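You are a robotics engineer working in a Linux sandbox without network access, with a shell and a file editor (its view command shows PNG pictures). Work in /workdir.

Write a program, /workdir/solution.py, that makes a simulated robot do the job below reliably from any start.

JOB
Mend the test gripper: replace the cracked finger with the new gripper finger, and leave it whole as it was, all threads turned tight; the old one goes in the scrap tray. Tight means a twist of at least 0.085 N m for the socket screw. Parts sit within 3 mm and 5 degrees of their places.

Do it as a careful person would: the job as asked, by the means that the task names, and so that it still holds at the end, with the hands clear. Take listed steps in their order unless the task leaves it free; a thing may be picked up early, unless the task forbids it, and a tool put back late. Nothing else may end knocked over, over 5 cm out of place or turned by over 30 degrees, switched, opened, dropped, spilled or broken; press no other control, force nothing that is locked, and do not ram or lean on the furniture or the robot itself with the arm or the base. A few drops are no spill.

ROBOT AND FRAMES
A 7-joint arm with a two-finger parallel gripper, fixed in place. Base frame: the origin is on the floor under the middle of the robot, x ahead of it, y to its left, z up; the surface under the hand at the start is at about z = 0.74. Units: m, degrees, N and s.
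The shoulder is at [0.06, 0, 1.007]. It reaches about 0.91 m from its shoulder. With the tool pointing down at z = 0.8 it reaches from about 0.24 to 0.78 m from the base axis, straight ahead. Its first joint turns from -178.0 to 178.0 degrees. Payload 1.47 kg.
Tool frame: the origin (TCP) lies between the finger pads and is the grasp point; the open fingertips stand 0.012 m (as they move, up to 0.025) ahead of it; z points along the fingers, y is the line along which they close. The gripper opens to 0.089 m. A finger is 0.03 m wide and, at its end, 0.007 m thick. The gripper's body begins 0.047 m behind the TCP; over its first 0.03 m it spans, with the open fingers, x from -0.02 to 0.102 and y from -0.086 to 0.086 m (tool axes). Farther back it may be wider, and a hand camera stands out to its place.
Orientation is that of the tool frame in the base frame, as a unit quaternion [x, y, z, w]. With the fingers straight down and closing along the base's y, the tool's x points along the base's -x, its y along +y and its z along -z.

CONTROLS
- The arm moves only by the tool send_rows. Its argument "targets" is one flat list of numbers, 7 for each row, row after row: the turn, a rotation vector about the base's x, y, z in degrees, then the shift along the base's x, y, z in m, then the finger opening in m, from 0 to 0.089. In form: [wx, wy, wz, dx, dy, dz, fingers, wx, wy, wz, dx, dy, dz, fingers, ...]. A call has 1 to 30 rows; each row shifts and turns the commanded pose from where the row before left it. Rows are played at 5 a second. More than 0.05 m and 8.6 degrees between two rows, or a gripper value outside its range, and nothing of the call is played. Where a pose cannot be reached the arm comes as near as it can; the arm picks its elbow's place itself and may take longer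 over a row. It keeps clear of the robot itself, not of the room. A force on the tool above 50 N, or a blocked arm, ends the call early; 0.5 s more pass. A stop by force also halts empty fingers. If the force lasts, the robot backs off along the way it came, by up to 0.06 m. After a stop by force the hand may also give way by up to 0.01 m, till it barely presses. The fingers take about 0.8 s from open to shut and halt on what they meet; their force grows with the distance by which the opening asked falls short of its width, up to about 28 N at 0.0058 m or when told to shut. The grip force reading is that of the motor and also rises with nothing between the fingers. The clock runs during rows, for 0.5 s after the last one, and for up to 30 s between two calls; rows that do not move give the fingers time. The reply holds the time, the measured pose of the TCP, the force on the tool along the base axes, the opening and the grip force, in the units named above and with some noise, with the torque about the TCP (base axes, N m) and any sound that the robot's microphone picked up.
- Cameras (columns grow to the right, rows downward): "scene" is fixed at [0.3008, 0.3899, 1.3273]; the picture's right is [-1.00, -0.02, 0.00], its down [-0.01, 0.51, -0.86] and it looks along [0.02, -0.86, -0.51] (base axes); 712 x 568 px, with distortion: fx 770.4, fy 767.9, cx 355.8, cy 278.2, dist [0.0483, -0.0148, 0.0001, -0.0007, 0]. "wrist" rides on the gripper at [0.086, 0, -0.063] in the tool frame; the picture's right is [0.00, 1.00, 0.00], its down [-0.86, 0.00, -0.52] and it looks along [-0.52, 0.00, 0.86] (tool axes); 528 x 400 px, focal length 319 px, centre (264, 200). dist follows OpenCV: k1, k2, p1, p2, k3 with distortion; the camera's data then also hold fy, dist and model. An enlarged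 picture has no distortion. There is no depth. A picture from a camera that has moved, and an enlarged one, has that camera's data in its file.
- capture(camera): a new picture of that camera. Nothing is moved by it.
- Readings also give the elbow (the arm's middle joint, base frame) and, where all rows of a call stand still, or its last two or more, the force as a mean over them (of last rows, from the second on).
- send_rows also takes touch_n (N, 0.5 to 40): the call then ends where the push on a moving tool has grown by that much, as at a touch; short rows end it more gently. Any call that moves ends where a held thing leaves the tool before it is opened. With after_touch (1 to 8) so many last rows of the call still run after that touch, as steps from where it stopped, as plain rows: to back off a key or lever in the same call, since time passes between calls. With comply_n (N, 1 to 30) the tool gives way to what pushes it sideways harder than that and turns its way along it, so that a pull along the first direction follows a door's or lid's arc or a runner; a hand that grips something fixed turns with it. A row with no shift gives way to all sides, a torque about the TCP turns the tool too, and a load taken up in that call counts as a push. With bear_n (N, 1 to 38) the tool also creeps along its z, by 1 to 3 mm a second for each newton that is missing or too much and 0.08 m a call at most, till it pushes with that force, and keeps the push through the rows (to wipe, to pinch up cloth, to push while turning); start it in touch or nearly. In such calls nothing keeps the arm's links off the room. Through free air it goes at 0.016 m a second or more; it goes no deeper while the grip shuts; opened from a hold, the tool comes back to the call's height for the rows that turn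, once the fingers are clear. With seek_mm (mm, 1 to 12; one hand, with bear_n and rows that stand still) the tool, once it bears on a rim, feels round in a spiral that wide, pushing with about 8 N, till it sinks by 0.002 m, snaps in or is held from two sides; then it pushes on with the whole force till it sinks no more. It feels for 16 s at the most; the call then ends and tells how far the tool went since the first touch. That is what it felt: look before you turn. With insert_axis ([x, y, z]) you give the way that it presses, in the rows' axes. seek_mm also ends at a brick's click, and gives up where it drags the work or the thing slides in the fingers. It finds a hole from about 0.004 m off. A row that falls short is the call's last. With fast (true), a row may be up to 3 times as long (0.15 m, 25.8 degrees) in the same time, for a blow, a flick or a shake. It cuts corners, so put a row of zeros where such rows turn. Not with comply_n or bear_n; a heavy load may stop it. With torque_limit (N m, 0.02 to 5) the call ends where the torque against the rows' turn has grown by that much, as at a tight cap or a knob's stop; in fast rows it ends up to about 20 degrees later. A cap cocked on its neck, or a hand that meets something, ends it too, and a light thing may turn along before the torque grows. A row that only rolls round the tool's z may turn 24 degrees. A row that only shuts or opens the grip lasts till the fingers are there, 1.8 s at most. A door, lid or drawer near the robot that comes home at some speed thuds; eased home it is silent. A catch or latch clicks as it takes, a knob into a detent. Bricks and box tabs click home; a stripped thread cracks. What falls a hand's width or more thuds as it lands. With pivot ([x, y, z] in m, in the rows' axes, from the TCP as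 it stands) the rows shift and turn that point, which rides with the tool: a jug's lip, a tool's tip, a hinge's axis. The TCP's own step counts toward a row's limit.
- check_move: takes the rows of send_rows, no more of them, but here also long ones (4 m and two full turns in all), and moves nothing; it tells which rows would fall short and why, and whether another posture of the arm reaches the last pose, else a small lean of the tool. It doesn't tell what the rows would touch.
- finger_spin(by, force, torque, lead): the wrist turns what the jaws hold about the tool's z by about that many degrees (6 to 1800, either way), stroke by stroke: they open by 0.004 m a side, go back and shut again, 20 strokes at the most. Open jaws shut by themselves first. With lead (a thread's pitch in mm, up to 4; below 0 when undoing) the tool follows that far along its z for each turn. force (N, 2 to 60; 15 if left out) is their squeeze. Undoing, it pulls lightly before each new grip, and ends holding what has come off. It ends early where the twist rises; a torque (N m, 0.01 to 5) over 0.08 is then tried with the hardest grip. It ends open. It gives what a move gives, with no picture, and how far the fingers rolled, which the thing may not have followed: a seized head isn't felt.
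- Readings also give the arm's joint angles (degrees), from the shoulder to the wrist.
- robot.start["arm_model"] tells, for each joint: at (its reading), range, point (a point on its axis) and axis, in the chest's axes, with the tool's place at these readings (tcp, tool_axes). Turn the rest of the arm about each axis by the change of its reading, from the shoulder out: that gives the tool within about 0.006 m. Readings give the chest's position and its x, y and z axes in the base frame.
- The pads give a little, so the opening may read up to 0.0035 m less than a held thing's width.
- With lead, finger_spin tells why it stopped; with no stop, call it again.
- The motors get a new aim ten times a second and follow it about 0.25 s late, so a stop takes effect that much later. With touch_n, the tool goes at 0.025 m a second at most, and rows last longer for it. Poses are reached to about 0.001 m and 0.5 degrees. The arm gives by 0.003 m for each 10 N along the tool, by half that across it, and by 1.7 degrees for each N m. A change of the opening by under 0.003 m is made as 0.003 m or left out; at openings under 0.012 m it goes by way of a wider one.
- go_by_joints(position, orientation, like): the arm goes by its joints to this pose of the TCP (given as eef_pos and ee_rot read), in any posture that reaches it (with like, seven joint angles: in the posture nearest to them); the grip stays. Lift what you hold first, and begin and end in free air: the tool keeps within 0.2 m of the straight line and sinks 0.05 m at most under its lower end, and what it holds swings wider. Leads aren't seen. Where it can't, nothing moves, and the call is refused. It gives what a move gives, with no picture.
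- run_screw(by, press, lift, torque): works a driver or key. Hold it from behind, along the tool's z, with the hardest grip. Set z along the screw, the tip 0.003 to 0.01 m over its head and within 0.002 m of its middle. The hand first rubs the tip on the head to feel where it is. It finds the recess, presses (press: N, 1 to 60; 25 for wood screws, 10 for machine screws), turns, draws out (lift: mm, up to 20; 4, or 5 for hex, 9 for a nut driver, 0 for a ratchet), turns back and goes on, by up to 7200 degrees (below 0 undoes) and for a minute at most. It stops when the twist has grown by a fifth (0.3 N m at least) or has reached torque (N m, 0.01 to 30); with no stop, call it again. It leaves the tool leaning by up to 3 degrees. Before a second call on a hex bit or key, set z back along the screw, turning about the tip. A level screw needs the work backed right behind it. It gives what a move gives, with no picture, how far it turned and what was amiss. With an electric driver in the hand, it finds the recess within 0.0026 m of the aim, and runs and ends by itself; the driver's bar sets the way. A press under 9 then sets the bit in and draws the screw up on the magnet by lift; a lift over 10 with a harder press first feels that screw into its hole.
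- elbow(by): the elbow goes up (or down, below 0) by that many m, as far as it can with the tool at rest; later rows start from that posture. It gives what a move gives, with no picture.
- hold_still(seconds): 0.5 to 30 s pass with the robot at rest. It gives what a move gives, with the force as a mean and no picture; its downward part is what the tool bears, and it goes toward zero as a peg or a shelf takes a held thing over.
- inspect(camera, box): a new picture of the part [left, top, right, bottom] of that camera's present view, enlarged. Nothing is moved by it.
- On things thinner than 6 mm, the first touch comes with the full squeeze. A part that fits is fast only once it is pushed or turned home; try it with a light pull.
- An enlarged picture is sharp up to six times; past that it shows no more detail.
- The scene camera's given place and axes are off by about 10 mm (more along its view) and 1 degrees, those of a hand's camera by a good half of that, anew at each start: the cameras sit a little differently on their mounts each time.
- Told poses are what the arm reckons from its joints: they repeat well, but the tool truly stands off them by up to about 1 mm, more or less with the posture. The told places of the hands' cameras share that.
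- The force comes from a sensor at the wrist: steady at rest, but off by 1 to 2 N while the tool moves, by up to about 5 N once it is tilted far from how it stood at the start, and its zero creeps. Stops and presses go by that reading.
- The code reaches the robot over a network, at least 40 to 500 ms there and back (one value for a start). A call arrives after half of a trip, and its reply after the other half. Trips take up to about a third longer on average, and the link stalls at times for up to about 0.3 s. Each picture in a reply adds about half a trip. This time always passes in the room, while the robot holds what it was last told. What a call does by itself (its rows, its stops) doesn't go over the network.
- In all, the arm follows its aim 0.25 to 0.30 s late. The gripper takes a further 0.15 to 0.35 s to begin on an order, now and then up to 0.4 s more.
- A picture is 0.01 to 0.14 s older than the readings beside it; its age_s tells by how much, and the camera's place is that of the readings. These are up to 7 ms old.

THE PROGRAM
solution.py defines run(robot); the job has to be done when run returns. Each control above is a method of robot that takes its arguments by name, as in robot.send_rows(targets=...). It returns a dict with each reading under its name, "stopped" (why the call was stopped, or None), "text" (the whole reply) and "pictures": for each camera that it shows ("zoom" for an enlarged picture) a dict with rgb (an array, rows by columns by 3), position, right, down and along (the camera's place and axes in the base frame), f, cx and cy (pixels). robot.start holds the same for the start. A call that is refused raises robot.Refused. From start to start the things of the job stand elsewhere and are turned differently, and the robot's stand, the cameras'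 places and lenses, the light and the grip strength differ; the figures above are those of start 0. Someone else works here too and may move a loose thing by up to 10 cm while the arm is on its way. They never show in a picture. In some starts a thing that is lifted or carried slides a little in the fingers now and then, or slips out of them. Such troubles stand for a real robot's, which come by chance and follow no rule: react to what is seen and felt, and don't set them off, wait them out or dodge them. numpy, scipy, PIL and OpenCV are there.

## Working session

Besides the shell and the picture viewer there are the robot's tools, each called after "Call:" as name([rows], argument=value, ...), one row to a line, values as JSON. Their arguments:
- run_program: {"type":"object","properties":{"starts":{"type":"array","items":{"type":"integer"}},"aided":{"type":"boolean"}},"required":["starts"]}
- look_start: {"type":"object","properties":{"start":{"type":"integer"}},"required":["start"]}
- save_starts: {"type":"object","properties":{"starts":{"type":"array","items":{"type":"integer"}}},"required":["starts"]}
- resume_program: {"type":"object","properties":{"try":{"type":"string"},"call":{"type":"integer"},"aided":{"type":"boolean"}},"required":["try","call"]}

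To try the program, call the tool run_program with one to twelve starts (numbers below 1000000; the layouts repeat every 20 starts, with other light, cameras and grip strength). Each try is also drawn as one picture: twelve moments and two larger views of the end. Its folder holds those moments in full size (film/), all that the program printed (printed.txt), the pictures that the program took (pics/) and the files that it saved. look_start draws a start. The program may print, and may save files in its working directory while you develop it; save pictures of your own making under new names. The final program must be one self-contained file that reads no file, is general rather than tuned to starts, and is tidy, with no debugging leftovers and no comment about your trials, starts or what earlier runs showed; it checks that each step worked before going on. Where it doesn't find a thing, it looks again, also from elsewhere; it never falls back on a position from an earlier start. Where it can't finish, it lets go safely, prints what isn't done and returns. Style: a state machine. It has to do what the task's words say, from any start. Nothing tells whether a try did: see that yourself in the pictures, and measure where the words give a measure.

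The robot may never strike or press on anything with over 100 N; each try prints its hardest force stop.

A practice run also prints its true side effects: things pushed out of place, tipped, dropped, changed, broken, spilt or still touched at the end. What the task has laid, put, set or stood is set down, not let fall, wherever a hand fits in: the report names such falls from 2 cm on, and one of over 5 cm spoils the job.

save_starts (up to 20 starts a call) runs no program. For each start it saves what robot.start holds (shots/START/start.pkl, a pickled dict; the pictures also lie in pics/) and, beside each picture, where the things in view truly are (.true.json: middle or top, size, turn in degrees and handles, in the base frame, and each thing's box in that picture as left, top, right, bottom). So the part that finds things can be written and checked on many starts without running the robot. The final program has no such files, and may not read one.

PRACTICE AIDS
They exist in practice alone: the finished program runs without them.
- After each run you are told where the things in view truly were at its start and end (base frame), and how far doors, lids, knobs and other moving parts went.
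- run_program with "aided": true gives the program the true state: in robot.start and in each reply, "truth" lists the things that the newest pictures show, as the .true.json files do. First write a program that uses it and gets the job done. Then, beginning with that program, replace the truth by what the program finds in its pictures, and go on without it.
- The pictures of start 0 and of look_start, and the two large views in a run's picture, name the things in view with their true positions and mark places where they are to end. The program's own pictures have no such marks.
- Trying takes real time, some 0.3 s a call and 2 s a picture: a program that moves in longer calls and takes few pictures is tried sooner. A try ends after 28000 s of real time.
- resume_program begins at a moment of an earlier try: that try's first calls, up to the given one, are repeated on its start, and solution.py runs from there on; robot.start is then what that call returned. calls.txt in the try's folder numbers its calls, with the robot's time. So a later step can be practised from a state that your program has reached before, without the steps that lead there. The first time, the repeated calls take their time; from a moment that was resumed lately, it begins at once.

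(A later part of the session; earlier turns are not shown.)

Call:
run_program(starts=[0,1,2,4,5,6,9,15,17,19], aided=true)

```text
start 0: the program ran to its end; ended at 824 s after 424 calls; force stops 0; side effects: none; picture: runs/016_start0/film.png
truly, at the start (base frame, m): gripper finger middle [0.125, -0.36, 0.75], turned -2.0 degrees; socket screw middle [0.301, -0.462, 0.773], turned -135.0 degrees; socket screw middle [0.282, -0.443, 0.773], turned -135.0 degrees; cracked finger middle [0.267, -0.425, 0.778], turned -135.0 degrees; scrap top [0.421, -0.293, 0.744], turned -135.0 degrees; scrap tray middle [0.421, -0.293, 0.754], turned -135.0 degrees; leaflet middle [0.552, -0.541, 0.873], turned -131.0 degrees; plug-in relay middle [0.513, -0.152, 0.758], turned -135.0 degrees; plug-in relay middle [0.561, -0.2, 0.758], turned -135.0 degrees; hex key middle [0.206, -0.653, 0.797], turned -123.0 degrees; processor card middle [0.616, -0.265, 0.776], turned -135.0 degrees; motor driver middle [0.477, -0.074, 0.753], turned -135.0 degrees
truly, at the end (base frame, m): gripper finger middle [0.266, -0.424, 0.778], turned -135.0 degrees; socket screw middle [0.301, -0.462, 0.773], turned -123.0 degrees; socket screw middle [0.282, -0.443, 0.773], turned -24.0 degrees; cracked finger middle [0.422, -0.295, 0.754], turned -135.0 degrees; scrap top [0.421, -0.293, 0.744], turned -135.0 degrees; hex key middle [0.207, -0.654, 0.797], turned -123.0 degrees; scrap tray middle [0.421, -0.293, 0.754], turned -135.0 degrees; tool block middle [0.222, -0.632, 0.756], turned -123.0 degrees; leaflet middle [0.552, -0.541, 0.873], turned -131.0 degrees
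done
t 824.2 calls 424

start 1: the program ran to its end; ended at 324 s after 171 calls; force stops 0; side effects: none; picture: runs/016_start1/film.png
truly, at the start (base frame, m): gripper finger middle [0.332, 0.534, 0.75], turned -96.0 degrees; socket screw middle [0.214, 0.639, 0.773], turned 0.0 degrees; socket screw middle [0.214, 0.613, 0.773], turned 0.0 degrees; cracked finger middle [0.212, 0.589, 0.778], turned 0.0 degrees; scrap top [0.01, 0.605, 0.744], turned 0.0 degrees; hex key middle [0.36, 0.664, 0.797], turned -7.0 degrees; scrap tray middle [0.01, 0.605, 0.754], turned 0.0 degrees
truly, at the end (base frame, m): gripper finger middle [0.332, 0.534, 0.75], turned -96.0 degrees; socket screw middle [0.214, 0.639, 0.778], turned -172.0 degrees; socket screw middle [0.214, 0.613, 0.778], turned -171.0 degrees; cracked finger middle [0.211, 0.588, 0.778], turned 0.0 degrees; scrap top [0.01, 0.605, 0.744], turned 0.0 degrees; tool block middle [0.334, 0.668, 0.756], turned -7.0 degrees; hex key middle [0.323, 0.703, 0.767], turned 143.0 degrees; scrap tray middle [0.01, 0.605, 0.754], turned 0.0 degrees; leaflet middle [0.268, 0.922, 0.873], turned 12.0 degrees
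undo: the fingers met something on their way to the hex key
check_thing: the hex key is not where it seemed to be
fetch_stray: the hand cannot get at the hex key
fetch_stray: the hand cannot get at the hex key
fetch_stray: the hand cannot get at the hex key
fetch_stray: the hand cannot get at the hex key
fetch_stray: the hand cannot get at the hex key
fetch_stray: the hand cannot get at the hex key
fetch_stray: the hand cannot get at the hex key
fetch_stray: the hand cannot get at the hex key
fetch_stray: the hand cannot get at the hex key
fetch_stray: the hand cannot get at the hex key
not done: the cracked finger is not in the scrap tray
not done: the new finger is not fitted
not done: the front screw is not tight in the new finger
not done: the rear screw is not tight in the new finger
not done: the hex key is not back in its block
t 323.9 calls 171

start 2: the program ran to its end; ended at 561 s after 294 calls; force stops 0; side effects: none; picture: runs/016_start2/film.png
truly, at the start (base frame, m): gripper finger middle [0.43, 0.16, 0.75], turned 113.0 degrees; socket screw middle [0.426, 0.336, 0.773], turned -45.0 degrees; socket screw middle [0.408, 0.317, 0.773], turned -45.0 degrees; cracked finger middle [0.389, 0.302, 0.778], turned -45.0 degrees; scrap top [0.258, 0.456, 0.744], turned -45.0 degrees; hex key middle [0.572, 0.228, 0.797], turned -14.0 degrees; tool block middle [0.548, 0.235, 0.756], turned -14.0 degrees; scrap tray middle [0.258, 0.456, 0.754], turned -45.0 degrees
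truly, at the end (base frame, m): gripper finger middle [0.326, 0.178, 0.75], turned 45.0 degrees; socket screw middle [0.318, 0.262, 0.744], turned -7.0 degrees; socket screw middle [0.31, 0.197, 0.75], turned -123.0 degrees; cracked finger middle [0.389, 0.301, 0.778], turned -45.0 degrees; scrap top [0.258, 0.456, 0.744], turned -45.0 degrees; hex key middle [0.573, 0.228, 0.797], turned 165.0 degrees; tool block middle [0.548, 0.235, 0.756], turned -15.0 degrees; scrap tray middle [0.258, 0.456, 0.754], turned -45.0 degrees; leaflet middle [0.618, 0.587, 0.873], turned -44.0 degrees
turn_new: the new finger was not where it had been
undo: the key did not go into the rear screw
insert_screw: it slipped out of the fingers
fetch_stray: the hand cannot get at the rear screw
fetch_stray: the hand cannot get at the rear screw
fetch_stray: the hand cannot get at the rear screw
fetch_stray: the hand cannot get at the rear screw
fetch_stray: the hand cannot get at the rear screw
fetch_stray: the hand cannot get at the rear screw
fetch_stray: the hand cannot get at the rear screw
fetch_stray: the hand cannot get at the rear screw
fetch_stray: the hand cannot get at the rear screw
fetch_stray: the hand cannot get at the rear screw
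not done: the cracked finger is not in the scrap tray
not done: the new finger is not fitted
not done: the front screw is not tight in the new finger
not done: the rear screw is not tight in the new finger
t 560.5 calls 294

start 4: the program ran to its end; ended at 530 s after 235 calls; force stops 0; side effects: none; picture: runs/016_start4/film.png
truly, at the start (base frame, m): gripper finger middle [0.171, -0.567, 0.75], turned 162.0 degrees; socket screw middle [0.336, -0.497, 0.773], turned -135.0 degrees; socket screw middle [0.317, -0.479, 0.773], turned -135.0 degrees; cracked finger middle [0.302, -0.46, 0.778], turned -135.0 degrees; scrap top [0.456, -0.329, 0.744], turned -135.0 degrees; plug-in relay middle [0.548, -0.187, 0.758], turned -135.0 degrees; motor driver middle [0.513, -0.11, 0.753], turned -135.0 degrees; scrap tray middle [0.456, -0.329, 0.754], turned -135.0 degrees; plug-in relay middle [0.596, -0.236, 0.758], turned -135.0 degrees; motor driver middle [0.562, -0.06, 0.755], turned -135.0 degrees; processor card middle [0.651, -0.3, 0.776], turned -135.0 degrees; card stand middle [0.653, -0.302, 0.748], turned -135.0 degrees; motor driver middle [0.612, -0.011, 0.753], turned -135.0 degrees; motor driver middle [0.661, 0.039, 0.755], turned -135.0 degrees
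truly, at the end (base frame, m): gripper finger middle [0.171, -0.567, 0.75], turned 162.0 degrees; socket screw middle [0.335, -0.497, 0.778], turned 66.0 degrees; socket screw middle [0.317, -0.478, 0.778], turned 46.0 degrees; cracked finger middle [0.301, -0.459, 0.778], turned -135.0 degrees; scrap top [0.456, -0.329, 0.744], turned -135.0 degrees; hex key middle [0.408, -0.62, 0.757], turned -84.0 degrees; scrap tray middle [0.456, -0.329, 0.754], turned -135.0 degrees; tool block middle [0.333, -0.69, 0.756], turned -135.0 degrees
undo: the fingers did not get hold of the hex key
check_thing: the hex key is not where it seemed to be
check_thing: the hex key is not where it seemed to be
check_thing: the hex key is not where it seemed to be
check_thing: the hex key is not where it seemed to be
check_thing: the hex key is not where it seemed to be
check_thing: the hex key is not where it seemed to be
check_thing: the hex key is not where it seemed to be
check_thing: the hex key is not where it seemed to be
check_thing: the hex key is not where it seemed to be
check_thing: the hex key is not where it seemed to be
not done: the cracked finger is not in the scrap tray
not done: the new finger is not fitted
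not done: the front screw is not tight in the new finger
not done: the rear screw is not tight in the new finger
not done: the hex key is not back in its block
t 530.0 calls 235

start 5: the program ran to its end; ended at 292 s after 111 calls; force stops 0; side effects: none; picture: runs/016_start5/film.png
truly, at the start (base frame, m): gripper finger middle [0.475, 0.235, 0.75], turned -126.0 degrees; socket screw middle [0.426, 0.407, 0.773], turned -45.0 degrees; socket screw middle [0.408, 0.388, 0.773], turned -45.0 degrees; cracked finger middle [0.389, 0.373, 0.778], turned -45.0 degrees; scrap top [0.258, 0.527, 0.744], turned -45.0 degrees; hex key middle [0.536, 0.279, 0.797], turned -41.0 degrees; tool block middle [0.517, 0.297, 0.756], turned -41.0 degrees; leaflet middle [0.646, 0.539, 0.873], turned -43.0 degrees
truly, at the end (base frame, m): gripper finger middle [0.474, 0.222, 0.75], turned -130.0 degrees; socket screw middle [0.426, 0.407, 0.773], turned -45.0 degrees; socket screw middle [0.408, 0.388, 0.773], turned -45.0 degrees; cracked finger middle [0.389, 0.373, 0.778], turned -45.0 degrees; scrap top [0.258, 0.527, 0.744], turned -45.0 degrees; hex key middle [0.536, 0.279, 0.797], turned -41.0 degrees; tool block middle [0.517, 0.297, 0.756], turned -41.0 degrees; scrap tray middle [0.258, 0.527, 0.754], turned -45.0 degrees; leaflet middle [0.646, 0.539, 0.873], turned -43.0 degrees; plug-in relay middle [0.117, 0.619, 0.758], turned -45.0 degrees
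turn_new: it slipped out of the fingers
check_thing: the new finger is not where it seemed to be
check_thing: the new finger is not where it seemed to be
check_thing: the new finger is not where it seemed to be
check_thing: the new finger is not where it seemed to be
check_thing: the new finger is not where it seemed to be
check_thing: the new finger is not where it seemed to be
check_thing: the new finger is not where it seemed to be
check_thing: the new finger is not where it seemed to be
check_thing: the new finger is not to be seen
check_thing: the new finger is not where it seemed to be
not done: the cracked finger is not in the scrap tray
not done: the new finger is not fitted
not done: the front screw is not tight in the new finger
not done: the rear screw is not tight in the new finger
t 292.3 calls 111

start 6: the program ran to its end; ended at 329 s after 116 calls; force stops 0; side effects: none; picture: runs/016_start6/film.png
truly, at the start (base frame, m): gripper finger middle [0.474, 0.246, 0.75], turned -57.0 degrees; socket screw middle [0.462, 0.442, 0.773], turned -45.0 degrees; socket screw middle [0.443, 0.424, 0.773], turned -45.0 degrees; cracked finger middle [0.425, 0.408, 0.778], turned -45.0 degrees; scrap top [0.293, 0.562, 0.744], turned -45.0 degrees; motor driver middle [0.074, 0.619, 0.753], turned -45.0 degrees; motor driver middle [0.025, 0.668, 0.755], turned -45.0 degrees; plug-in relay middle [0.152, 0.654, 0.758], turned -45.0 degrees; motor driver middle [-0.025, 0.718, 0.753], turned -45.0 degrees; plug-in relay middle [0.2, 0.702, 0.758], turned -45.0 degrees; motor driver middle [-0.074, 0.767, 0.755], turned -45.0 degrees; scrap tray middle [0.293, 0.562, 0.754], turned -45.0 degrees; processor card middle [0.265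, 0.757, 0.776], turned -45.0 degrees
truly, at the end (base frame, m): gripper finger middle [0.387, 0.258, 0.75], turned -64.0 degrees; socket screw middle [0.462, 0.442, 0.773], turned -45.0 degrees; socket screw middle [0.443, 0.424, 0.773], turned -45.0 degrees; cracked finger middle [0.425, 0.408, 0.778], turned -45.0 degrees; scrap top [0.293, 0.562, 0.744], turned -45.0 degrees; hex key middle [0.577, 0.338, 0.797], turned -48.0 degrees; tool block middle [0.561, 0.358, 0.756], turned -48.0 degrees; scrap tray middle [0.293, 0.562, 0.754], turned -45.0 degrees; leaflet middle [0.616, 0.619, 0.873], turned -46.0 degrees; plug-in relay middle [0.152, 0.654, 0.758], turned -45.0 degrees
turn_new: the fingers did not get hold of the new finger
check_thing: the new finger is not where it seemed to be
check_thing: the new finger is not where it seemed to be
check_thing: the new finger is not where it seemed to be
check_thing: the new finger is not where it seemed to be
check_thing: the new finger is not where it seemed to be
check_thing: the new finger is not where it seemed to be
check_thing: the new finger is not where it seemed to be
check_thing: the new finger is not where it seemed to be
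check_thing: the new finger is not where it seemed to be
check_thing: the new finger is not where it seemed to be
not done: the cracked finger is not in the scrap tray
not done: the new finger is not fitted
not done: the front screw is not tight in the new finger
not done: the rear screw is not tight in the new finger
t 329.1 calls 116

start 9: the program ran to its end; ended at 810 s after 381 calls; force stops 0; side effects: none; picture: runs/016_start9/film.png
truly, at the start (base frame, m): gripper finger middle [0.575, 0.046, 0.75], turned -171.0 degrees; socket screw middle [0.568, 0.265, 0.773], turned -45.0 degrees; socket screw middle [0.549, 0.247, 0.773], turned -45.0 degrees; cracked finger middle [0.531, 0.232, 0.778], turned -45.0 degrees; scrap top [0.4, 0.385, 0.744], turned -45.0 degrees; motor driver middle [0.18, 0.442, 0.753], turned -45.0 degrees; plug-in relay middle [0.258, 0.477, 0.758], turned -45.0 degrees; motor driver middle [0.131, 0.491, 0.755], turned -45.0 degrees; plug-in relay middle [0.306, 0.525, 0.758], turned -45.0 degrees; scrap tray middle [0.4, 0.385, 0.754], turned -45.0 degrees; processor card middle [0.371, 0.58, 0.776], turned -45.0 degrees; card stand middle [0.373, 0.582, 0.748], turned -45.0 degrees
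truly, at the end (base frame, m): gripper finger middle [0.575, 0.046, 0.75], turned -172.0 degrees; socket screw middle [0.568, 0.266, 0.778], turned 127.0 degrees; socket screw middle [0.54, 0.108, 0.744], turned 22.0 degrees; cracked finger middle [0.531, 0.232, 0.778], turned -45.0 degrees; scrap top [0.4, 0.385, 0.744], turned -45.0 degrees; hex key middle [0.727, 0.179, 0.797], turned -35.0 degrees; tool block middle [0.706, 0.194, 0.756], turned -35.0 degrees; scrap tray middle [0.4, 0.385, 0.754], turned -45.0 degrees; leaflet middle [0.788, 0.391, 0.873], turned -59.0 degrees
undo: the key does not stand where it was left
check_thing: the hex key is not where it seemed to be
fetch_stray: stopped in row 3: the arm was blocked (hand on something outside); the commanded pose is now the measured one
check_thing: the hex key is not where it seemed to be
undo: the key does not stand where it was left
check_thing: the hex key is not where it seemed to be
fetch_stray: it slipped out of the fingers
stow_key: the key did not go into its block
insert_screw: it slipped out of the fingers
fetch_stray: the hand cannot get at the front screw
fetch_stray: the hand cannot get at the front screw
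fetch_stray: the hand cannot get at the front screw
fetch_stray: the hand cannot get at the front screw
fetch_stray: the hand cannot get at the front screw
fetch_stray: the hand cannot get at the front screw
fetch_stray: the hand cannot get at the front screw
fetch_stray: the hand cannot get at the front screw
fetch_stray: the hand cannot get at the front screw
fetch_stray: the hand cannot get at the front screw
not done: the cracked finger is not in the scrap tray
not done: the new finger is not fitted
not done: the front screw is not tight in the new finger
not done: the rear screw is not tight in the new finger
t 810.0 calls 381

start 15: the program ran to its end; ended at 429 s after 241 calls; force stops 0; side effects: none; picture: runs/016_start15/film.png
truly, at the start (base frame, m): gripper finger middle [0.548, 0.119, 0.75], turned -86.0 degrees; socket screw middle [0.568, 0.336, 0.773], turned -45.0 degrees; socket screw middle [0.549, 0.317, 0.773], turned -45.0 degrees; cracked finger middle [0.531, 0.302, 0.778], turned -45.0 degrees; scrap top [0.4, 0.456, 0.744], turned -45.0 degrees; scrap tray middle [0.4, 0.456, 0.754], turned -45.0 degrees; plug-in relay middle [0.258, 0.548, 0.758], turned -45.0 degrees; hex key middle [0.664, 0.152, 0.797], turned -48.0 degrees; plug-in relay middle [0.306, 0.596, 0.758], turned -45.0 degrees; tool block middle [0.648, 0.173, 0.756], turned -48.0 degrees
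truly, at the end (base frame, m): gripper finger middle [0.573, 0.115, 0.75], turned -165.0 degrees; socket screw middle [0.568, 0.336, 0.778], turned 137.0 degrees; socket screw middle [0.648, 0.109, 0.744], turned 89.0 degrees; cracked finger middle [0.531, 0.302, 0.778], turned -45.0 degrees; scrap top [0.4, 0.456, 0.744], turned -45.0 degrees; hex key middle [0.666, 0.152, 0.797], turned -49.0 degrees; tool block middle [0.648, 0.173, 0.756], turned -48.0 degrees; scrap tray middle [0.4, 0.456, 0.754], turned -45.0 degrees
insert_screw: it slipped out of the fingers
fetch_stray: the hand cannot get at the front screw
fetch_stray: the hand cannot get at the front screw
fetch_stray: the hand cannot get at the front screw
fetch_stray: the hand cannot get at the front screw
fetch_stray: the hand cannot get at the front screw
fetch_stray: the hand cannot get at the front screw
fetch_stray: the hand cannot get at the front screw
fetch_stray: the hand cannot get at the front screw
fetch_stray: the hand cannot get at the front screw
fetch_stray: the hand cannot get at the front screw
not done: the cracked finger is not in the scrap tray
not done: the new finger is not fitted
not done: the front screw is not tight in the new finger
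not done: the rear screw is not tight in the new finger
t 428.6 calls 241

start 17: the program ran to its end; ended at 678 s after 366 calls; force stops 0; side effects: none; picture: runs/016_start17/film.png
truly, at the start (base frame, m): gripper finger middle [0.38, -0.199, 0.75], turned -119.0 degrees; socket screw middle [0.539, -0.014, 0.773], turned -90.0 degrees; socket screw middle [0.513, -0.014, 0.773], turned -90.0 degrees; cracked finger middle [0.489, -0.011, 0.778], turned -90.0 degrees; scrap top [0.505, 0.19, 0.744], turned -90.0 degrees; hex key middle [0.624, -0.189, 0.797], turned -91.0 degrees; scrap tray middle [0.505, 0.19, 0.754], turned -90.0 degrees; tool block middle [0.626, -0.163, 0.756], turned -91.0 degrees
truly, at the end (base frame, m): gripper finger middle [0.38, -0.199, 0.75], turned -119.0 degrees; socket screw middle [0.539, -0.014, 0.778], turned -20.0 degrees; socket screw middle [0.4, -0.213, 0.75], turned 64.0 degrees; cracked finger middle [0.489, -0.011, 0.778], turned -90.0 degrees; scrap top [0.505, 0.19, 0.744], turned -90.0 degrees; hex key middle [0.578, -0.069, 0.75], turned 36.0 degrees; scrap tray middle [0.505, 0.19, 0.754], turned -90.0 degrees; tool block middle [0.625, -0.163, 0.756], turned -92.0 degrees; leaflet middle [0.829, -0.002, 0.873], turned -85.0 degrees; plug-in relay middle [0.47, 0.355, 0.758], turned -90.0 degrees
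take_screw: the rear screw is still in its thread
take_key: the key's block was not where it had been
take_key: the key's block was not where it had been
take_key: the key's block was not where it had been
take_key: the key's block was not where it had been
take_key: the key's block was not where it had been
take_key: stopped in row 4: the arm was blocked; the commanded pose is now the measured one
undo: the fingers did not get hold of the hex key
check_thing: the hex key is not where it seemed to be
fetch_stray: the fingers did not get hold of the hex key
fetch_stray: the fingers met something on their way to the hex key
fetch_stray: the fingers did not get hold of the hex key
fetch_stray: the fingers met something on their way to the hex key
fetch_stray: the hand cannot get at the hex key
fetch_stray: the hand cannot get at the hex key
fetch_stray: the hand cannot get at the hex key
fetch_stray: the hand cannot get at the hex key
fetch_stray: the hand cannot get at the hex key
fetch_stray: the hand cannot get at the hex key
not done: the cracked finger is not in the scrap tray
not done: the new finger is not fitted
not done: the front screw is not tight in the new finger
not done: the rear screw is not tight in the new finger
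not done: the hex key is not back in its block
t 677.9 calls 366

start 19: the program ran to its end; ended at 334 s after 211 calls; force stops 0; side effects: none; picture: runs/016_start19/film.png
truly, at the start (base frame, m): gripper finger middle [0.559, 0.039, 0.75], turned 123.0 degrees; socket screw middle [0.568, 0.194, 0.773], turned -45.0 degrees; socket screw middle [0.549, 0.176, 0.773], turned -45.0 degrees; cracked finger middle [0.531, 0.161, 0.778], turned -45.0 degrees; scrap top [0.4, 0.315, 0.744], turned -45.0 degrees; plug-in relay middle [0.258, 0.407, 0.758], turned -45.0 degrees; motor driver middle [0.18, 0.371, 0.753], turned -45.0 degrees; motor driver middle [0.131, 0.421, 0.755], turned -45.0 degrees; plug-in relay middle [0.306, 0.455, 0.758], turned -45.0 degrees; processor card middle [0.371, 0.509, 0.776], turned -45.0 degrees; scrap tray middle [0.4, 0.315, 0.754], turned -45.0 degrees; card stand middle [0.373, 0.511, 0.748], turned -45.0 degrees
truly, at the end (base frame, m): gripper finger middle [0.559, 0.039, 0.75], turned 123.0 degrees; socket screw middle [0.567, 0.194, 0.778], turned 135.0 degrees; socket screw middle [0.549, 0.176, 0.778], turned 151.0 degrees; cracked finger middle [0.531, 0.161, 0.778], turned -45.0 degrees; scrap top [0.4, 0.315, 0.744], turned -45.0 degrees; hex key middle [0.757, 0.179, 0.797], turned -28.0 degrees; tool block middle [0.733, 0.19, 0.756], turned -28.0 degrees; leaflet middle [0.774, 0.426, 0.873], turned -41.0 degrees; scrap tray middle [0.4, 0.315, 0.754], turned -45.0 degrees
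stow_key: a pose was out of reach
change_hold: the key did not go into the front screw
check_thing: a pose was out of reach
check_thing: a pose was out of reach
check_thing: a pose was out of reach
check_thing: a pose was out of reach
check_thing: a pose was out of reach
check_thing: a pose was out of reach
check_thing: a pose was out of reach
check_thing: a pose was out of reach
check_thing: a pose was out of reach
check_thing: a pose was out of reach
clear_hand: a pose was out of reach
not done: the cracked finger is not in the scrap tray
not done: the new finger is not fitted
not done: the front screw is not tight in the new finger
not done: the rear screw is not tight in the new finger
not done: the hex key is not back in its block
t 334.2 calls 211
```

```bash
cd /workdir; grep -v -E "stroke|see_standing" runs/016_start0/notes.txt | cut -c1-170 | sed -n 8,200p
```

```text
[25 t45]    find the scrap tray [-19.6, 204.2, 0.0] y179.6 q[np.float64(0.79), np.float64(0.95)]
[25 t45]   search cream 0.87
[25 t45]    find the key's block [76.3, -175.3, 0.0] y-78.2 q[np.float64(0.95), np.float64(0.95)]
[25 t45]   search blue 0.86
[25 t45]    find the new finger [-207.1, -21.3, 0.0] y133.0 q[np.float64(0.95), np.float64(0.98)]
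[29 t56] TAKE_KEY
[31 t61]    confirm the key's block [76.9, -176.9, 0.0] y-78.6 q0.73
[37 t70]    take the hex key hold [-0.3, 0.0, 93.2] [0.0, 0.0] pitch 2 true centre [0.4, 0.4, 42.2]
[38 t72] UNDO
[41 t74]    fit_held [0.6, 0.3, 93.4] was [-0.3, 0.0, 93.2] lean [-0.3, -0.0] q0.88 true centre [0.5, 0.5, 41.8]
[43 t80]    gauge_key [0.7, 0.3, 93.2]
[45 t82]    aim [-12.7, 0.4, 44.0] q0.99
[48 t88]    swing 75 stiff False tip [0.6, 0.3, -3.8] F[-0.9, 1.0, 4.4]
[49 t90]    swing 40 stiff False tip [-0.2, 0.3, -3.7] F[-0.2, 0.0, 2.3]
[92 t183] UNDO
[94 t185]    aim [12.7, 0.3, 44.0] q0.99
[98 t192]    swing -75 stiff True tip [0.8, -0.3, -3.5] F[0.4, -0.2, 0.3]
[151 t299]    take the hex key hold [-0.5, -0.0, 92.8] [0.1, 0.0] pitch 1 true centre [-0.1, 0.4, 42.1]
[152 t300] STOW_KEY
[154 t304]    confirm the key's block [76.1, -176.3, 0.0] y-78.4 q0.78
[156 t304]    fit_held [1.5, -0.1, 92.9] was [-0.5, -0.0, 92.8] lean [-1.1, 0.0] q0.86 true centre [-0.1, -0.3, 42.4]
[158 t311]    probe -27.9
[160 t314] CHECK_THING
[165 t324]    locate the hex key mid [82.5, -202.2, 55.5] true [82.5, -201.9, 57.0] tilt 0 up [-0.0, -0.02, 1.0] y11.5 q0.98
[165 t324]    key_place block
[165 t324] TAKE_SCREW
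[173 t343]    measure_screws [[0.1, 0.3, 4.3], [-0.4, -0.4, 4.4]]  yaw -44.64
[178 t353]    take the front screw hold [-3.3, -0.0, 36.6] [0.3, 0.0] pitch 0 true centre [-3.5, -0.1, 26.0]
[179 t355] INSERT_SCREW
[181 t360]    confirm the new finger [-207.2, -21.7, 0.0] y132.9 q0.91
[182 t360]    fit_held [-3.0, -0.2, 36.4] was [-3.3, -0.0, 36.6] lean [3.1, 0.0] q0.81 true centre [-3.5, 0.1, 26.5]
[187 t368]    probe -12.8
[189 t371] CHECK_THING
[194 t382]    locate the front screw mid [-198.4, -31.3, 10.2] true [-198.6, -31.1, 10.0] tilt 0 up [-0.04, 0.0, 1.0] y136.0 q0.89
[194 t382]    screw_place new finger
[194 t382] TAKE_SCREW
[202 t401]    measure_screws [[-0.4, -0.3, 3.9]]  yaw -44.64
[207 t411]    take the rear screw hold [1.6, 0.0, 37.1] [0.3, -0.0] pitch 0 true centre [2.1, 0.5, 26.0]
[208 t413] INSERT_SCREW
[210 t418]    confirm the new finger [-207.2, -21.8, 0.0] y132.8 q0.84
[211 t418]    fit_held [1.7, -0.2, 37.0] was [1.6, 0.0, 37.1] lean [3.0, -0.0] q0.83 true centre [2.5, 0.0, 25.9]
[214 t424]    probe -13.3
[216 t427] CHECK_THING
[221 t438]    locate the rear screw mid [-216.8, -11.9, 10.1] true [-216.8, -11.2, 10.0] tilt 0 up [-0.03, 0.0, 1.0] y125.5 q0.90
[221 t438]    screw_place new finger
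[221 t438] TAKE_OLD
[230 t457]    take the cracked finger hold [40.9, 0.0, 28.4] [-0.0, -0.0] pitch 0 true centre [4.5, -2.5, 18.4]
[231 t458] SCRAP_OLD
[233 t462]    confirm the scrap tray [-18.4, 205.2, 0.0] y179.7 q0.65
[237 t469]    lay [18.7, 202.6, 3.0] y-0
[237 t469] CHECK_THING
[242 t479]    locate the cracked finger mid [-18.2, 204.5, 13.4] true [-17.5, 204.0, 14.0] tilt 0 up [0.0, -0.0, 1.0] y0.2 q0.93
[242 t479]    old_place tray
[242 t479] TAKE_NEW
[248 t492]    confirm the new finger [-207.4, -21.8, 0.0] y133.0 q0.80
[253 t501]    take the new finger hold [41.2, 0.0, 28.9] [-0.0, -0.0] pitch 0 true centre [4.3, -3.0, 18.9]
[254 t502] FIT_NEW
[257 t507]    fit_held [40.0, -0.0, 30.5] was [41.2, 0.0, 28.9] lean [0.2, 0.0] q0.77 true centre [3.3, -2.6, 19.0]
[265 t525] CHECK_THING
[270 t536]    locate the new finger mid [-38.1, 2.3, 37.1] true [-37.9, 2.6, 38.0] tilt 0 up [0.0, 0.01, 1.0] y0.3 q0.77
[270 t536]    new_place channel
[270 t536] CHECK_THING
[274 t543]    locate the front screw mid [-15.4, -2.2, 38.8] true [-13.1, 0.3, 38.0] tilt 0 up [-0.27, -0.27, 0.92] y-5.1 q0.78
[274 t543]    screw_place started
[274 t543] CHECK_THING
[278 t550]    locate the rear screw mid [11.2, -1.8, 38.0] true [13.7, 0.1, 38.0] tilt 0 up [-0.18, -0.21, 0.96] y-5.4 q0.83
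[278 t550]    screw_place started
[278 t550] TAKE_KEY
[282 t560]    measure_screws [[0.0, -0.0, 4.3], [-0.1, -0.2, 4.4]]  yaw -44.64
[284 t564]    confirm the key's block [76.8, -176.8, 0.0] y-78.5 q0.72
[290 t574]    take the hex key hold [-0.0, 0.0, 93.2] [-0.2, -0.0] pitch 1 true centre [-0.2, 0.3, 42.2]
[291 t575] TIGHTEN
[294 t578]    fit_held [1.2, 0.3, 93.3] was [-0.0, 0.0, 93.2] lean [-0.9, -0.0] q0.92 true centre [0.0, 0.6, 41.9]
[296 t584]    gauge_key [1.2, 0.3, 93.4]
[298 t585]    aim [-12.9, -0.0, 48.3] q0.94
[305 t595]    swing 75 stiff True tip [-0.0, -0.3, -3.7] F[0.8, -0.1, 0.0]
[345 t675]    do_up T0.0
[346 t677] TIGHTEN
[348 t678]    aim [12.7, -0.1, 48.4] q0.90
[351 t684]    swing 75 stiff True tip [0.2, -0.8, -3.8] F[0.2, -0.1, 0.7]
[392 t768]    do_up T0.0
[402 t783]    take the hex key hold [-0.6, 0.0, 93.4] [0.1, -0.0] pitch 2 true centre [-0.3, 0.1, 42.7]
[403 t785] STOW_KEY
[405 t788]    confirm the key's block [77.1, -176.3, 0.0] y-78.5 q0.70
[407 t788]    fit_held [0.1, 0.1, 93.4] was [-0.6, 0.0, 93.4] lean [-0.4, -0.0] q0.86 true centre [-0.1, 0.3, 41.9]
[411 t797]    probe -28.4
[413 t800] CHECK_THING
[418 t808]    locate the hex key mid [82.3, -203.8, 55.9] true [81.8, -202.6, 57.0] tilt 0 up [0.01, -0.03, 1.0] y11.6 q0.96
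[418 t808]    key_place block
[418 t808] FINISH
[422 t819]    measure_screws [[-0.0, 0.1, -0.6], [-0.1, -0.0, -0.6]]  yaw -44.64
[422 t819] CLEAR_HAND
```

```bash
cd /workdir; for s in 1 4; do echo == $s; grep -B14 -A8 -m1 '!!' runs/016_start$s/notes.txt | cut -c1-150; done
```

```text
== 1
[102 t179]    swing -75 stiff True tip [-0.1, 0.1, -3.6] F[-0.1, 0.2, 0.4]
[106 t184]    see_standing_key lean [0.9, 1.5] s0.87 q0.93 true tilt 2
[109 t192]    stroke stiff False turned 287 tip [-0.2, 0.0, 0.3] F[-0.8, -1.0, 2.9] T-0.01
[113 t199]    see_standing_key lean [0.3, -0.5] s0.91 q0.85 true tilt 0
[116 t206]    stroke stiff False turned 649 tip [-0.7, -0.3, 0.6] F[0.5, 0.0, 1.9] T-0.01
[120 t214]    see_standing_key lean [0.3, -0.5] s0.91 q0.88 true tilt 0
[123 t221]    stroke stiff False turned 1012 tip [-0.3, -0.0, 0.3] F[1.9, -1.2, 3.7] T-0.01
[127 t228]    see_standing_key lean [0.2, -0.4] s0.91 q0.85 true tilt 0
[130 t236]    stroke stiff False turned 1374 tip [-0.5, -0.0, 0.5] F[0.2, -0.8, 2.6] T-0.01
[134 t243]    see_standing_key lean [0.3, -0.5] s0.91 q0.87 true tilt 0
[137 t251]    stroke stiff False turned 1736 tip [-0.2, 0.2, 0.1] F[0.1, -0.1, 3.1] T0.0
[141 t258]    see_standing_key lean [0.3, -0.3] s0.91 q0.85 true tilt 0
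[144 t265]    stroke stiff False turned 2020 tip [-0.2, 0.2, 0.0] F[0.3, -0.9, 2.8] T0.0
[148 t270]    see_standing_key lean [-15.5, -2.4] s0.70 q0.27 true tilt 0
[156 t282] !! Trouble the fingers met something on their way to the hex key q0.27 s0.70
[156 t282] CHECK_THING
[161 t292] !! Trouble the hex key is not where it seemed to be q0.17 s0.70
[161 t292] CHECK_THING
[165 t303]    spot the hex key [98.5, -79.9, 14.0] y-40
[169 t314]    locate the hex key mid [76.6, -109.3, 26.5] true [75.9, -109.7, 27.0] tilt 113 up [-0.01, -0.92, -0.38] y-38.0 q0.93
[169 t314]    key_place astray
[169 t314] FETCH_STRAY
[169 t314] !! Trouble the hand cannot get at the hex key q0.93 s0.31
== 4
[102 t175]    swing -75 stiff True tip [0.1, -0.2, -3.4] F[-0.1, 0.4, 0.6]
[106 t181]    see_standing_key lean [0.8, -1.5] s0.82 q0.78 true tilt 2
[109 t188]    stroke stiff False turned 267 tip [-0.1, -0.3, -0.1] F[-0.2, 1.8, 3.3] T0.0
[113 t194]    see_standing_key lean [-0.4, 0.4] s0.89 q0.66 true tilt 0
[116 t202]    stroke stiff False turned 630 tip [-0.2, -0.3, -0.1] F[-0.5, 1.3, 3.7] T0.0
[120 t209]    see_standing_key lean [-0.1, 0.9] s0.89 q0.60 true tilt 0
[124 t218]    stroke stiff False turned 992 tip [-0.4, -0.1, -0.0] F[-0.8, 1.3, 3.8] T0.0
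[128 t225]    see_standing_key lean [-0.8, 0.2] s0.89 q0.56 true tilt 0
[131 t232]    stroke stiff False turned 1354 tip [-0.2, -0.6, -0.0] F[0.0, 0.9, 3.2] T0.01
[135 t239]    see_standing_key lean [-0.1, 0.4] s0.89 q0.60 true tilt 0
[138 t247]    stroke stiff False turned 1715 tip [-0.2, -0.3, -0.2] F[-0.7, 0.6, 3.1] T0.01
[142 t253]    see_standing_key lean [-0.0, 0.5] s0.89 q0.58 true tilt 0
[145 t260]    stroke stiff False turned 2020 tip [-0.1, -0.3, -0.3] F[-0.1, 1.3, 3.4] T0.01
[149 t266]    see_standing_key lean [8.1, 12.5] s0.73 q0.27 true tilt 0
[156 t278] !! Trouble the fingers did not get hold of the hex key q0.27 s0.73
[156 t278] CHECK_THING
[161 t288] !! Trouble the hex key is not where it seemed to be q0.33 s0.73
[161 t288] CHECK_THING
[165 t299]    spot the hex key [16.0, 131.4, 126.0] y-157
[169 t310] !! Trouble the hex key is not where it seemed to be q0.32 s0.66
[169 t310] CHECK_THING
[173 t322]    spot the hex key [134.2, -62.8, 14.0] y43
[177 t337] !! Trouble the hex key is not where it seemed to be q0.24 s0.68
```

```bash
cd /workdir; python3 dev/fv.py 016_start1 3 520 141 148 169 016_start4:142 149 177
```

```text
(no output)
```

View /workdir/dev/m.png

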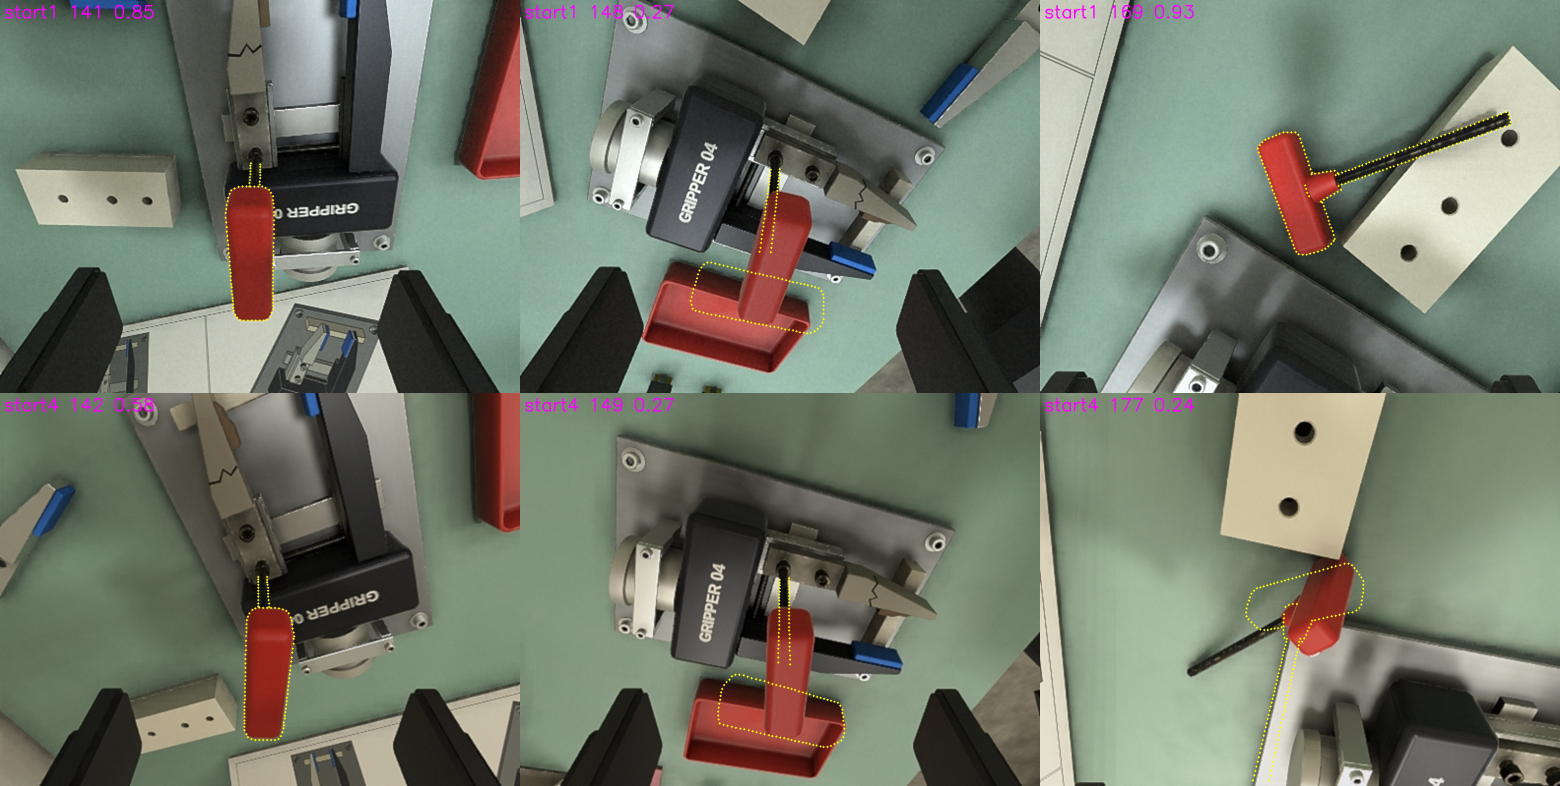

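```bash
cd /workdir; for s in 2 9 15; do echo == $s; grep -B5 -A9 -m1 '!! Dropped it slipped' <(sed -n '/TAKE_SCREW/,$p' runs/016_start$s/notes.txt) | cut -c1-150; done
```

```text
== 2
[276 t522]    measure_screws [[-0.4, -0.2, 4.7]]  yaw 45.35
[281 t532]    take the rear screw hold [1.3, 0.0, 36.2] [0.2, -0.0] pitch 0 true centre [1.6, 0.5, 25.9]
[282 t534] INSERT_SCREW
[284 t537]    confirm the new finger [-167.6, -2.5, 0.0] y90.2 q0.94
[285 t537]    fit_held [0.3, -0.2, 36.2] was [1.3, 0.0, 36.2] lean [2.9, -0.0] q0.86 true centre [1.5, -0.0, 26.2]
[287 t541] !! Dropped it slipped out of the fingers q0.86 s0.96
[287 t541] CHECK_THING
[292 t552]    locate the rear screw mid [15.8, -4.5, 32.2] true [-115.7, 26.2, 4.0] tilt 81 up [-0.06, 0.93, 0.36] y-148.3 q0.87
[292 t552]    screw_place astray
[292 t552] FETCH_STRAY
[292 t552] !! Trouble the hand cannot get at the rear screw q0.87 s0.96
[292 t552] FETCH_STRAY
[292 t552] !! Trouble the hand cannot get at the rear screw q0.87 s0.96
[292 t552] FETCH_STRAY
[292 t552] !! Trouble the hand cannot get at the rear screw q0.87 s0.96
== 9
[359 t757] TAKE_SCREW
[367 t775]    measure_screws [[0.7, 0.3, 4.9], [0.4, 0.2, 4.8]]  yaw 45.64
[372 t786]    take the front screw hold [-3.1, -0.0, 36.3] [0.0, 0.0] pitch 0 true centre [-3.3, 0.0, 26.2]
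[373 t788] INSERT_SCREW
[374 t792] !! Dropped it slipped out of the fingers q0.93 s0.67
[374 t792] CHECK_THING
[379 t802]    locate the front screw mid [-17.5, 4.7, 33.7] true [13.6, 0.5, 38.0] tilt 0 up [0.02, 0.99, 0.16] y50.1 q0.74
[379 t802]    screw_place astray
[379 t802] FETCH_STRAY
[379 t802] !! Trouble the hand cannot get at the front screw q0.74 s0.67
[379 t802] FETCH_STRAY
[379 t802] !! Trouble the hand cannot get at the front screw q0.74 s0.67
[379 t802] FETCH_STRAY
[379 t802] !! Trouble the hand cannot get at the front screw q0.74 s0.67
== 15
[219 t377] TAKE_SCREW
[227 t395]    measure_screws [[-0.1, -0.2, 4.7], [-0.1, -0.0, 4.7]]  yaw 45.06
[232 t405]    take the front screw hold [-3.2, 0.0, 36.8] [0.0, 0.0] pitch 0 true centre [-4.2, -0.4, 26.5]
[233 t406] INSERT_SCREW
[234 t411] !! Dropped it slipped out of the fingers q0.89 s0.95
[234 t411] CHECK_THING
[235 t413]    heard: thud
[239 t421]    locate the front screw mid [-9.2, 7.4, 33.2] true [12.8, 0.5, 38.0] tilt 0 up [-0.14, 0.97, -0.2] y-77.4 q0.84
[239 t421]    screw_place astray
[239 t421] FETCH_STRAY
[239 t421] !! Trouble the hand cannot get at the front screw q0.84 s0.95
[239 t421] FETCH_STRAY
[239 t421] !! Trouble the hand cannot get at the front screw q0.84 s0.95
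[239 t421] FETCH_STRAY
```

```bash
cd /workdir; W=200 python3 dev/lg.py 016_start2 281 288 | cut -c1-330;  W=200 python3 dev/lg.py 016_start9 372 374 | cut -c1-330; W=200 python3 dev/lg.py 016_start15 232 234 | cut -c1-330; cat dev/slides.py | head -30
```

```text
281 take_screw t531.9 r1  p[425.5, 334.1, 803.9] y45 F[-1.0, 1.8, -0.5] T[-0.02, 0.02, 0.0] g9.6 
282 take_screw t533.5 r4 touc=9 p[425.8, 332.9, 820.5] y45 F[-0.1, 0.4, -0.3] T[-0.05, -0.02, 0.0] g9.6 
283 insert_screw t537.3 r15  p[314.1, 226.9, 810.2] y135 F[0.2, 0.6, -0.4] T[-0.1, 0.01, 0.0] g9.6 
286 insert_screw t539.9 r4  p[292.1, 213.4, 807.7] y136 F[0.2, 0.6, -0.2] T[-0.07, 0.03, 0.0] g9.6 
287 insert_screw t541.0 r1  p[292.9, 213.3, 796.6] y135 F[0.1, 0.4, -0.3] T[-0.08, 0.02, 0.0] g0.0 
288 check_thing t542.9 r1  p[292.9, 213.7, 797.1] y135 F[0.2, 0.2, -0.2] T[-0.04, 0.02, -0.01] g88.8 
372 take_screw t786.3 r1  p[552.3, 249.4, 804.2] y46 F[0.0, -0.2, 0.8] T[0.02, 0.04, 0.01] g9.6 stops so far: 1
373 take_screw t787.9 r4 touc=9 p[552.3, 248.9, 820.6] y46 F[-0.1, -0.3, 0.5] T[0.05, 0.02, 0.0] g9.6 stops so far: 1
374 insert_screw t791.5 r19  p[552.2, 69.6, 812.4] y-54 F[-0.1, 0.1, 0.4] T[-0.01, 0.04, -0.01] g0.0 stops so far: 1 stopped in row 15: the held thing left the tool; the commanded pose is now the measured one
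232 take_screw t404.8 r1  p[552.2, 319.7, 804.5] y45 F[0.2, -0.1, -0.2] T[0.02, 0.02, 0.01] g9.6 
233 take_screw t406.3 r4 touc=9 p[552.4, 320.1, 820.0] y45 F[-0.2, 0.1, -0.2] T[-0.03, -0.04, 0.01] g9.6 
234 insert_screw t410.6 r18  p[553.7, 85.9, 810.8] y-74 F[-0.2, 0.0, -0.2] T[0.0, -0.04, 0.01] g0.0 
# lists true slides of held things
exec(open('/workdir/dev/off.py').read())
for run in sorted(glob.glob(f'/workdir/runs/{sys.argv[1]}*')):
    last=None; out=[]; t0=0; tp=0; held=0
    for l in open(run+'/log.jsonl'):
        e=json.loads(l); r=e['reply']
        if 'eef_pos' not in r: continue
        P=Pose(r['eef_pos'],Rotation.from_quat(r['ee_rot']).as_matrix()); g=r['finger_gap']; tg=e['args'].get('targets',[1]*7)
        name={16:'hex key',15:'hex key',20:'finger',10:'screw',9:'screw'}.get(round(g*1000)) if tg[-1]==0 else None
        if 'left the tool' in r['text']: out.append(f"DROP[{e['n']} {e['tag']} +{r['t']-t0:.0f}s]")
        c=[(P.local(t['centre']),t) for t in r.get('truth',[]) if name and name in t['name']]
        if not name: last=None
        elif c:
            c,t=min(c,key=lambda c:np.linalg.norm(c[0]))
            if last is None: t0=r['t']
            elif np.linalg.norm(c-last)>0.0025 and np.linalg.norm(c)<0.1:
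                rows=np.reshape(tg,(-1,7)); out.append(f"{name[-3:]}[{e['n']} +{tp-t0:.0f}..{r['t']-t0:.0f}s {np.round((c-last)*1000).astype(int)[::2]} t{t['tilt']}]")
            if np.linalg.norm(c)<0.1: last=c
        tp=r['t']
    print(run.split('/')[-1],' '.join(out))
```

```bash
cd /workdir; for r in 013 014 015 016; do python3 dev/slides.py $r | awk 'NF>1' | cut -c1-420; done
```

```text
014_start10 key[65 +0..3s [2 0] t1] key[80 +0..3s [1 1] t0]
014_start15 key[221 +6..11s [-2  6] t1] DROP[292 fit_new +3s]
014_start4 key[45 +11..17s [-1  6] t3] key[87 +83..90s [-1  2] t1] key[96 +106..113s [1 5] t6] key[105 +125..131s [3 1] t6] key[144 +193..200s [2 0] t2] key[153 +207..214s [0 3] t3] key[154 +214..216s [3 6] t6]
015_start10 key[162 +49..56s [-2  1] t0] key[518 +66..70s [2 1] t1]
015_start2 key[178 +4..6s [0 4] t1] key[186 +16..20s [0 6] t0] DROP[199 stow_key +37s]
015_start4 key[47 +13..19s [-3 -1] t1] key[121 +24..30s [0 4] t0] key[130 +45..48s [0 7] t0] key[132 +48..55s [0 6] t0] key[142 +65..72s [-2  0] t0] key[254 +54..58s [-1  7] t3]
015_start5 key[62 +20..22s [1 7] t0]
015_start9 key[47 +14..21s [0 3] t0] key[62 +44..51s [-1  4] t0] key[70 +67..68s [0 6] t0] key[99 +127..134s [0 5] t0] key[110 +153..160s [-1  3] t0] key[113 +163..170s [-1  7] t0] DROP[126 undo +192s]
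016_start15 key[186 +2..5s [-1  3] t0]
016_start17 key[42 +4..6s [0 4] t0] key[244 +0..2s [-1  4] t4]
016_start19 key[151 +0..1s [ 5 11] t10] key[152 +1..5s [0 6] t11]
016_start2 key[141 +3..4s [1 3] t0]
016_start5 DROP[39 turn_new +3s]
016_start9 key[40 +0..2s [0 7] t2] DROP[292 fetch_stray +89s] DROP[374 insert_screw +5s]
```

```bash
cd /workdir; for s in 5 6; do echo == $s; sed -n '/TURN_NEW/,$p' runs/016_start$s/notes.txt | grep -v CHECK_THING | head -11 | cut -c1-150; done; echo == 19; sed -n '/STOW_KEY/,$p' runs/016_start19/notes.txt | head -22 | cut -c1-150;  echo == 17; sed -n '/INSERT_SCREW/,$p' runs/016_start17/notes.txt | grep -v -E "stroke|TAKE_KEY|search" | head -24 | cut -c1-150
```

```text
== 5
[29 t50] TURN_NEW
[31 t56]    confirm the new finger [-71.7, -192.4, 0.0] y-81.6 q0.83
[37 t65]    take the new finger hold [37.4, -0.0, 43.5] [15.1, 0.0] pitch 15 true centre [2.7, -2.7, 23.6]
[39 t68]    heard: thud
[39 t68] !! Dropped it slipped out of the fingers q0.83 s0.96
[45 t77] !! Trouble the new finger is not where it seemed to be q0.37 s0.96
[49 t91]    spot the new finger [-67.3, -149.7, 14.0] y101
[53 t100] !! Trouble the new finger is not where it seemed to be q0.35 s0.53
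[57 t116]    spot the new finger [-64.4, -140.9, 38.0] y99
[61 t126] !! Trouble the new finger is not where it seemed to be q0.35 s0.53
[65 t143]    spot the new finger [-78.5, -144.4, 38.0] y75
== 6
[29 t52] TURN_NEW
[31 t56]    confirm the new finger [-81.0, -156.8, 0.0] y-12.3 q0.85
[37 t65] !! Trouble the fingers did not get hold of the new finger q0.85 s0.96
[42 t74] !! Trouble the new finger is not where it seemed to be q0.03 s0.96
[46 t88]    spot the new finger [-150.7, -92.2, 22.0] y-7
[50 t98] !! Trouble the new finger is not where it seemed to be q0.27 s0.64
[54 t116]    spot the new finger [-144.8, -86.3, 62.0] y-29
[58 t125] !! Trouble the new finger is not where it seemed to be q0.21 s0.64
[62 t142]    spot the new finger [-161.3, -88.6, 14.0] y-9
[66 t153] !! Trouble the new finger is not where it seemed to be q0.35 s0.61
[70 t171]    spot the new finger [-156.6, -83.9, 30.0] y-13
== 19
[151 t258] STOW_KEY
[153 t262]    confirm the key's block [125.7, -120.8, 0.0] y-73.6 q0.93
[155 t262]    fit_held [1.4, 0.0, 104.5] was [-15.9, -0.0, 91.8] lean [-2.1, -0.0] q0.66 true centre [-2.6, -0.2, 58.8]
[156 t263] !! Trouble a pose was out of reach q0.66 s0.79
[156 t263] CHANGE_HOLD
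[158 t266]    aim [-12.5, -0.2, 49.0] q0.88
[162 t272]    swing 75 stiff False tip [-0.3, 0.1, 4.6] F[-0.7, -0.1, 4.7]
[163 t273] !! Trouble the key did not go into the front screw q0.88 s0.79
[163 t273] CHANGE_HOLD
[166 t275]    fit_held [-0.1, -0.7, 108.7] was [1.4, 0.0, 104.5] lean [-1.3, -0.0] q0.93 true centre [-2.9, -0.9, 59.0]
[168 t279]    gauge_key [-0.7, -0.8, 109.9]
[170 t281]    aim [-12.6, -0.1, 49.0] q0.92
[175 t287]    swing -75 stiff False tip [0.2, -0.4, -4.1] F[-0.3, 0.8, 4.3]
[176 t289]    swing -40 stiff False tip [0.4, -1.1, -4.3] F[1.1, 0.2, 3.8]
[180 t293]    see_standing_key lean [0.4, -0.3] s0.90 q0.96 true tilt 0
[187 t302]    take the hex key hold [-16.2, -0.0, 91.0] [10.0, 0.0] pitch 10 true centre [-8.1, 0.7, 40.9]
[188 t304] STOW_KEY
[190 t307]    confirm the key's block [126.3, -120.8, 0.0] y-73.6 q0.99
[192 t307]    fit_held [-14.4, -0.0, 91.3] was [-16.2, -0.0, 91.0] lean [8.9, -0.0] q0.76 true centre [-6.6, -0.3, 42.0]
[195 t313]    probe -28.5
[197 t316] CHECK_THING
[201 t324] !! Trouble a pose was out of reach q0.76 s0.90
== 17
[183 t325] INSERT_SCREW
[185 t329]    confirm the new finger [-114.9, -204.7, 0.0] y-28.7 q0.90
[186 t329]    fit_held [-4.1, -0.6, 36.3] was [-3.3, -0.0, 36.4] lean [2.6, -0.0] q0.89 true centre [-4.1, 0.9, 25.9]
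[189 t335]    probe -13.1
[191 t337] CHECK_THING
[196 t347]    locate the front screw mid [-126.1, -199.1, 9.1] true [-127.0, -199.5, 10.0] tilt 0 up [0.01, -0.01, 1.0] y-38.3 q0.92
[196 t347]    screw_place new finger
[196 t347] TAKE_SCREW
[204 t364]    measure_screws [[-0.3, 0.7, 2.8]]  yaw 0.14
[204 t364] !! Trouble the rear screw is still in its thread q0.93 s0.89
[210 t376]    find the key's block [101.3, -148.5, 0.0] y-91.8 q[np.float64(0.52), np.float64(0.91)]
[210 t376] !! Trouble the key's block was not where it had been q0.91 s0.89
[216 t387]    find the key's block [101.2, -148.4, 0.0] y-91.8 q[np.float64(0.53), np.float64(0.91)]
[216 t387] !! Trouble the key's block was not where it had been q0.91 s0.89
[222 t399]    find the key's block [101.2, -148.5, 0.0] y-91.8 q[np.float64(0.53), np.float64(0.92)]
[222 t399] !! Trouble the key's block was not where it had been q0.92 s0.89
[228 t411]    find the key's block [101.3, -148.4, 0.0] y-91.9 q[np.float64(0.54), np.float64(0.92)]
[228 t411] !! Trouble the key's block was not where it had been q0.92 s0.89
[234 t423]    find the key's block [101.5, -148.2, 0.0] y-91.9 q[np.float64(0.53), np.float64(0.91)]
[234 t423] !! Trouble the key's block was not where it had been q0.91 s0.89
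[235 t425] !! Trouble stopped in row 4: the arm was blocked; the commanded pose is now the measured one q0.91 s0.89
[237 t428]    confirm the key's block [99.2, -148.7, 0.0] y-91.9 q0.66
[238 t428]    see_standing_key lean [-0.9, 3.3] s0.96 q0.61 true tilt 4
[243 t436]    take the hex key hold [-0.2, -0.0, 93.2] [0.0, 0.0] pitch 4 true centre [-0.7, 0.9, 42.2]
```

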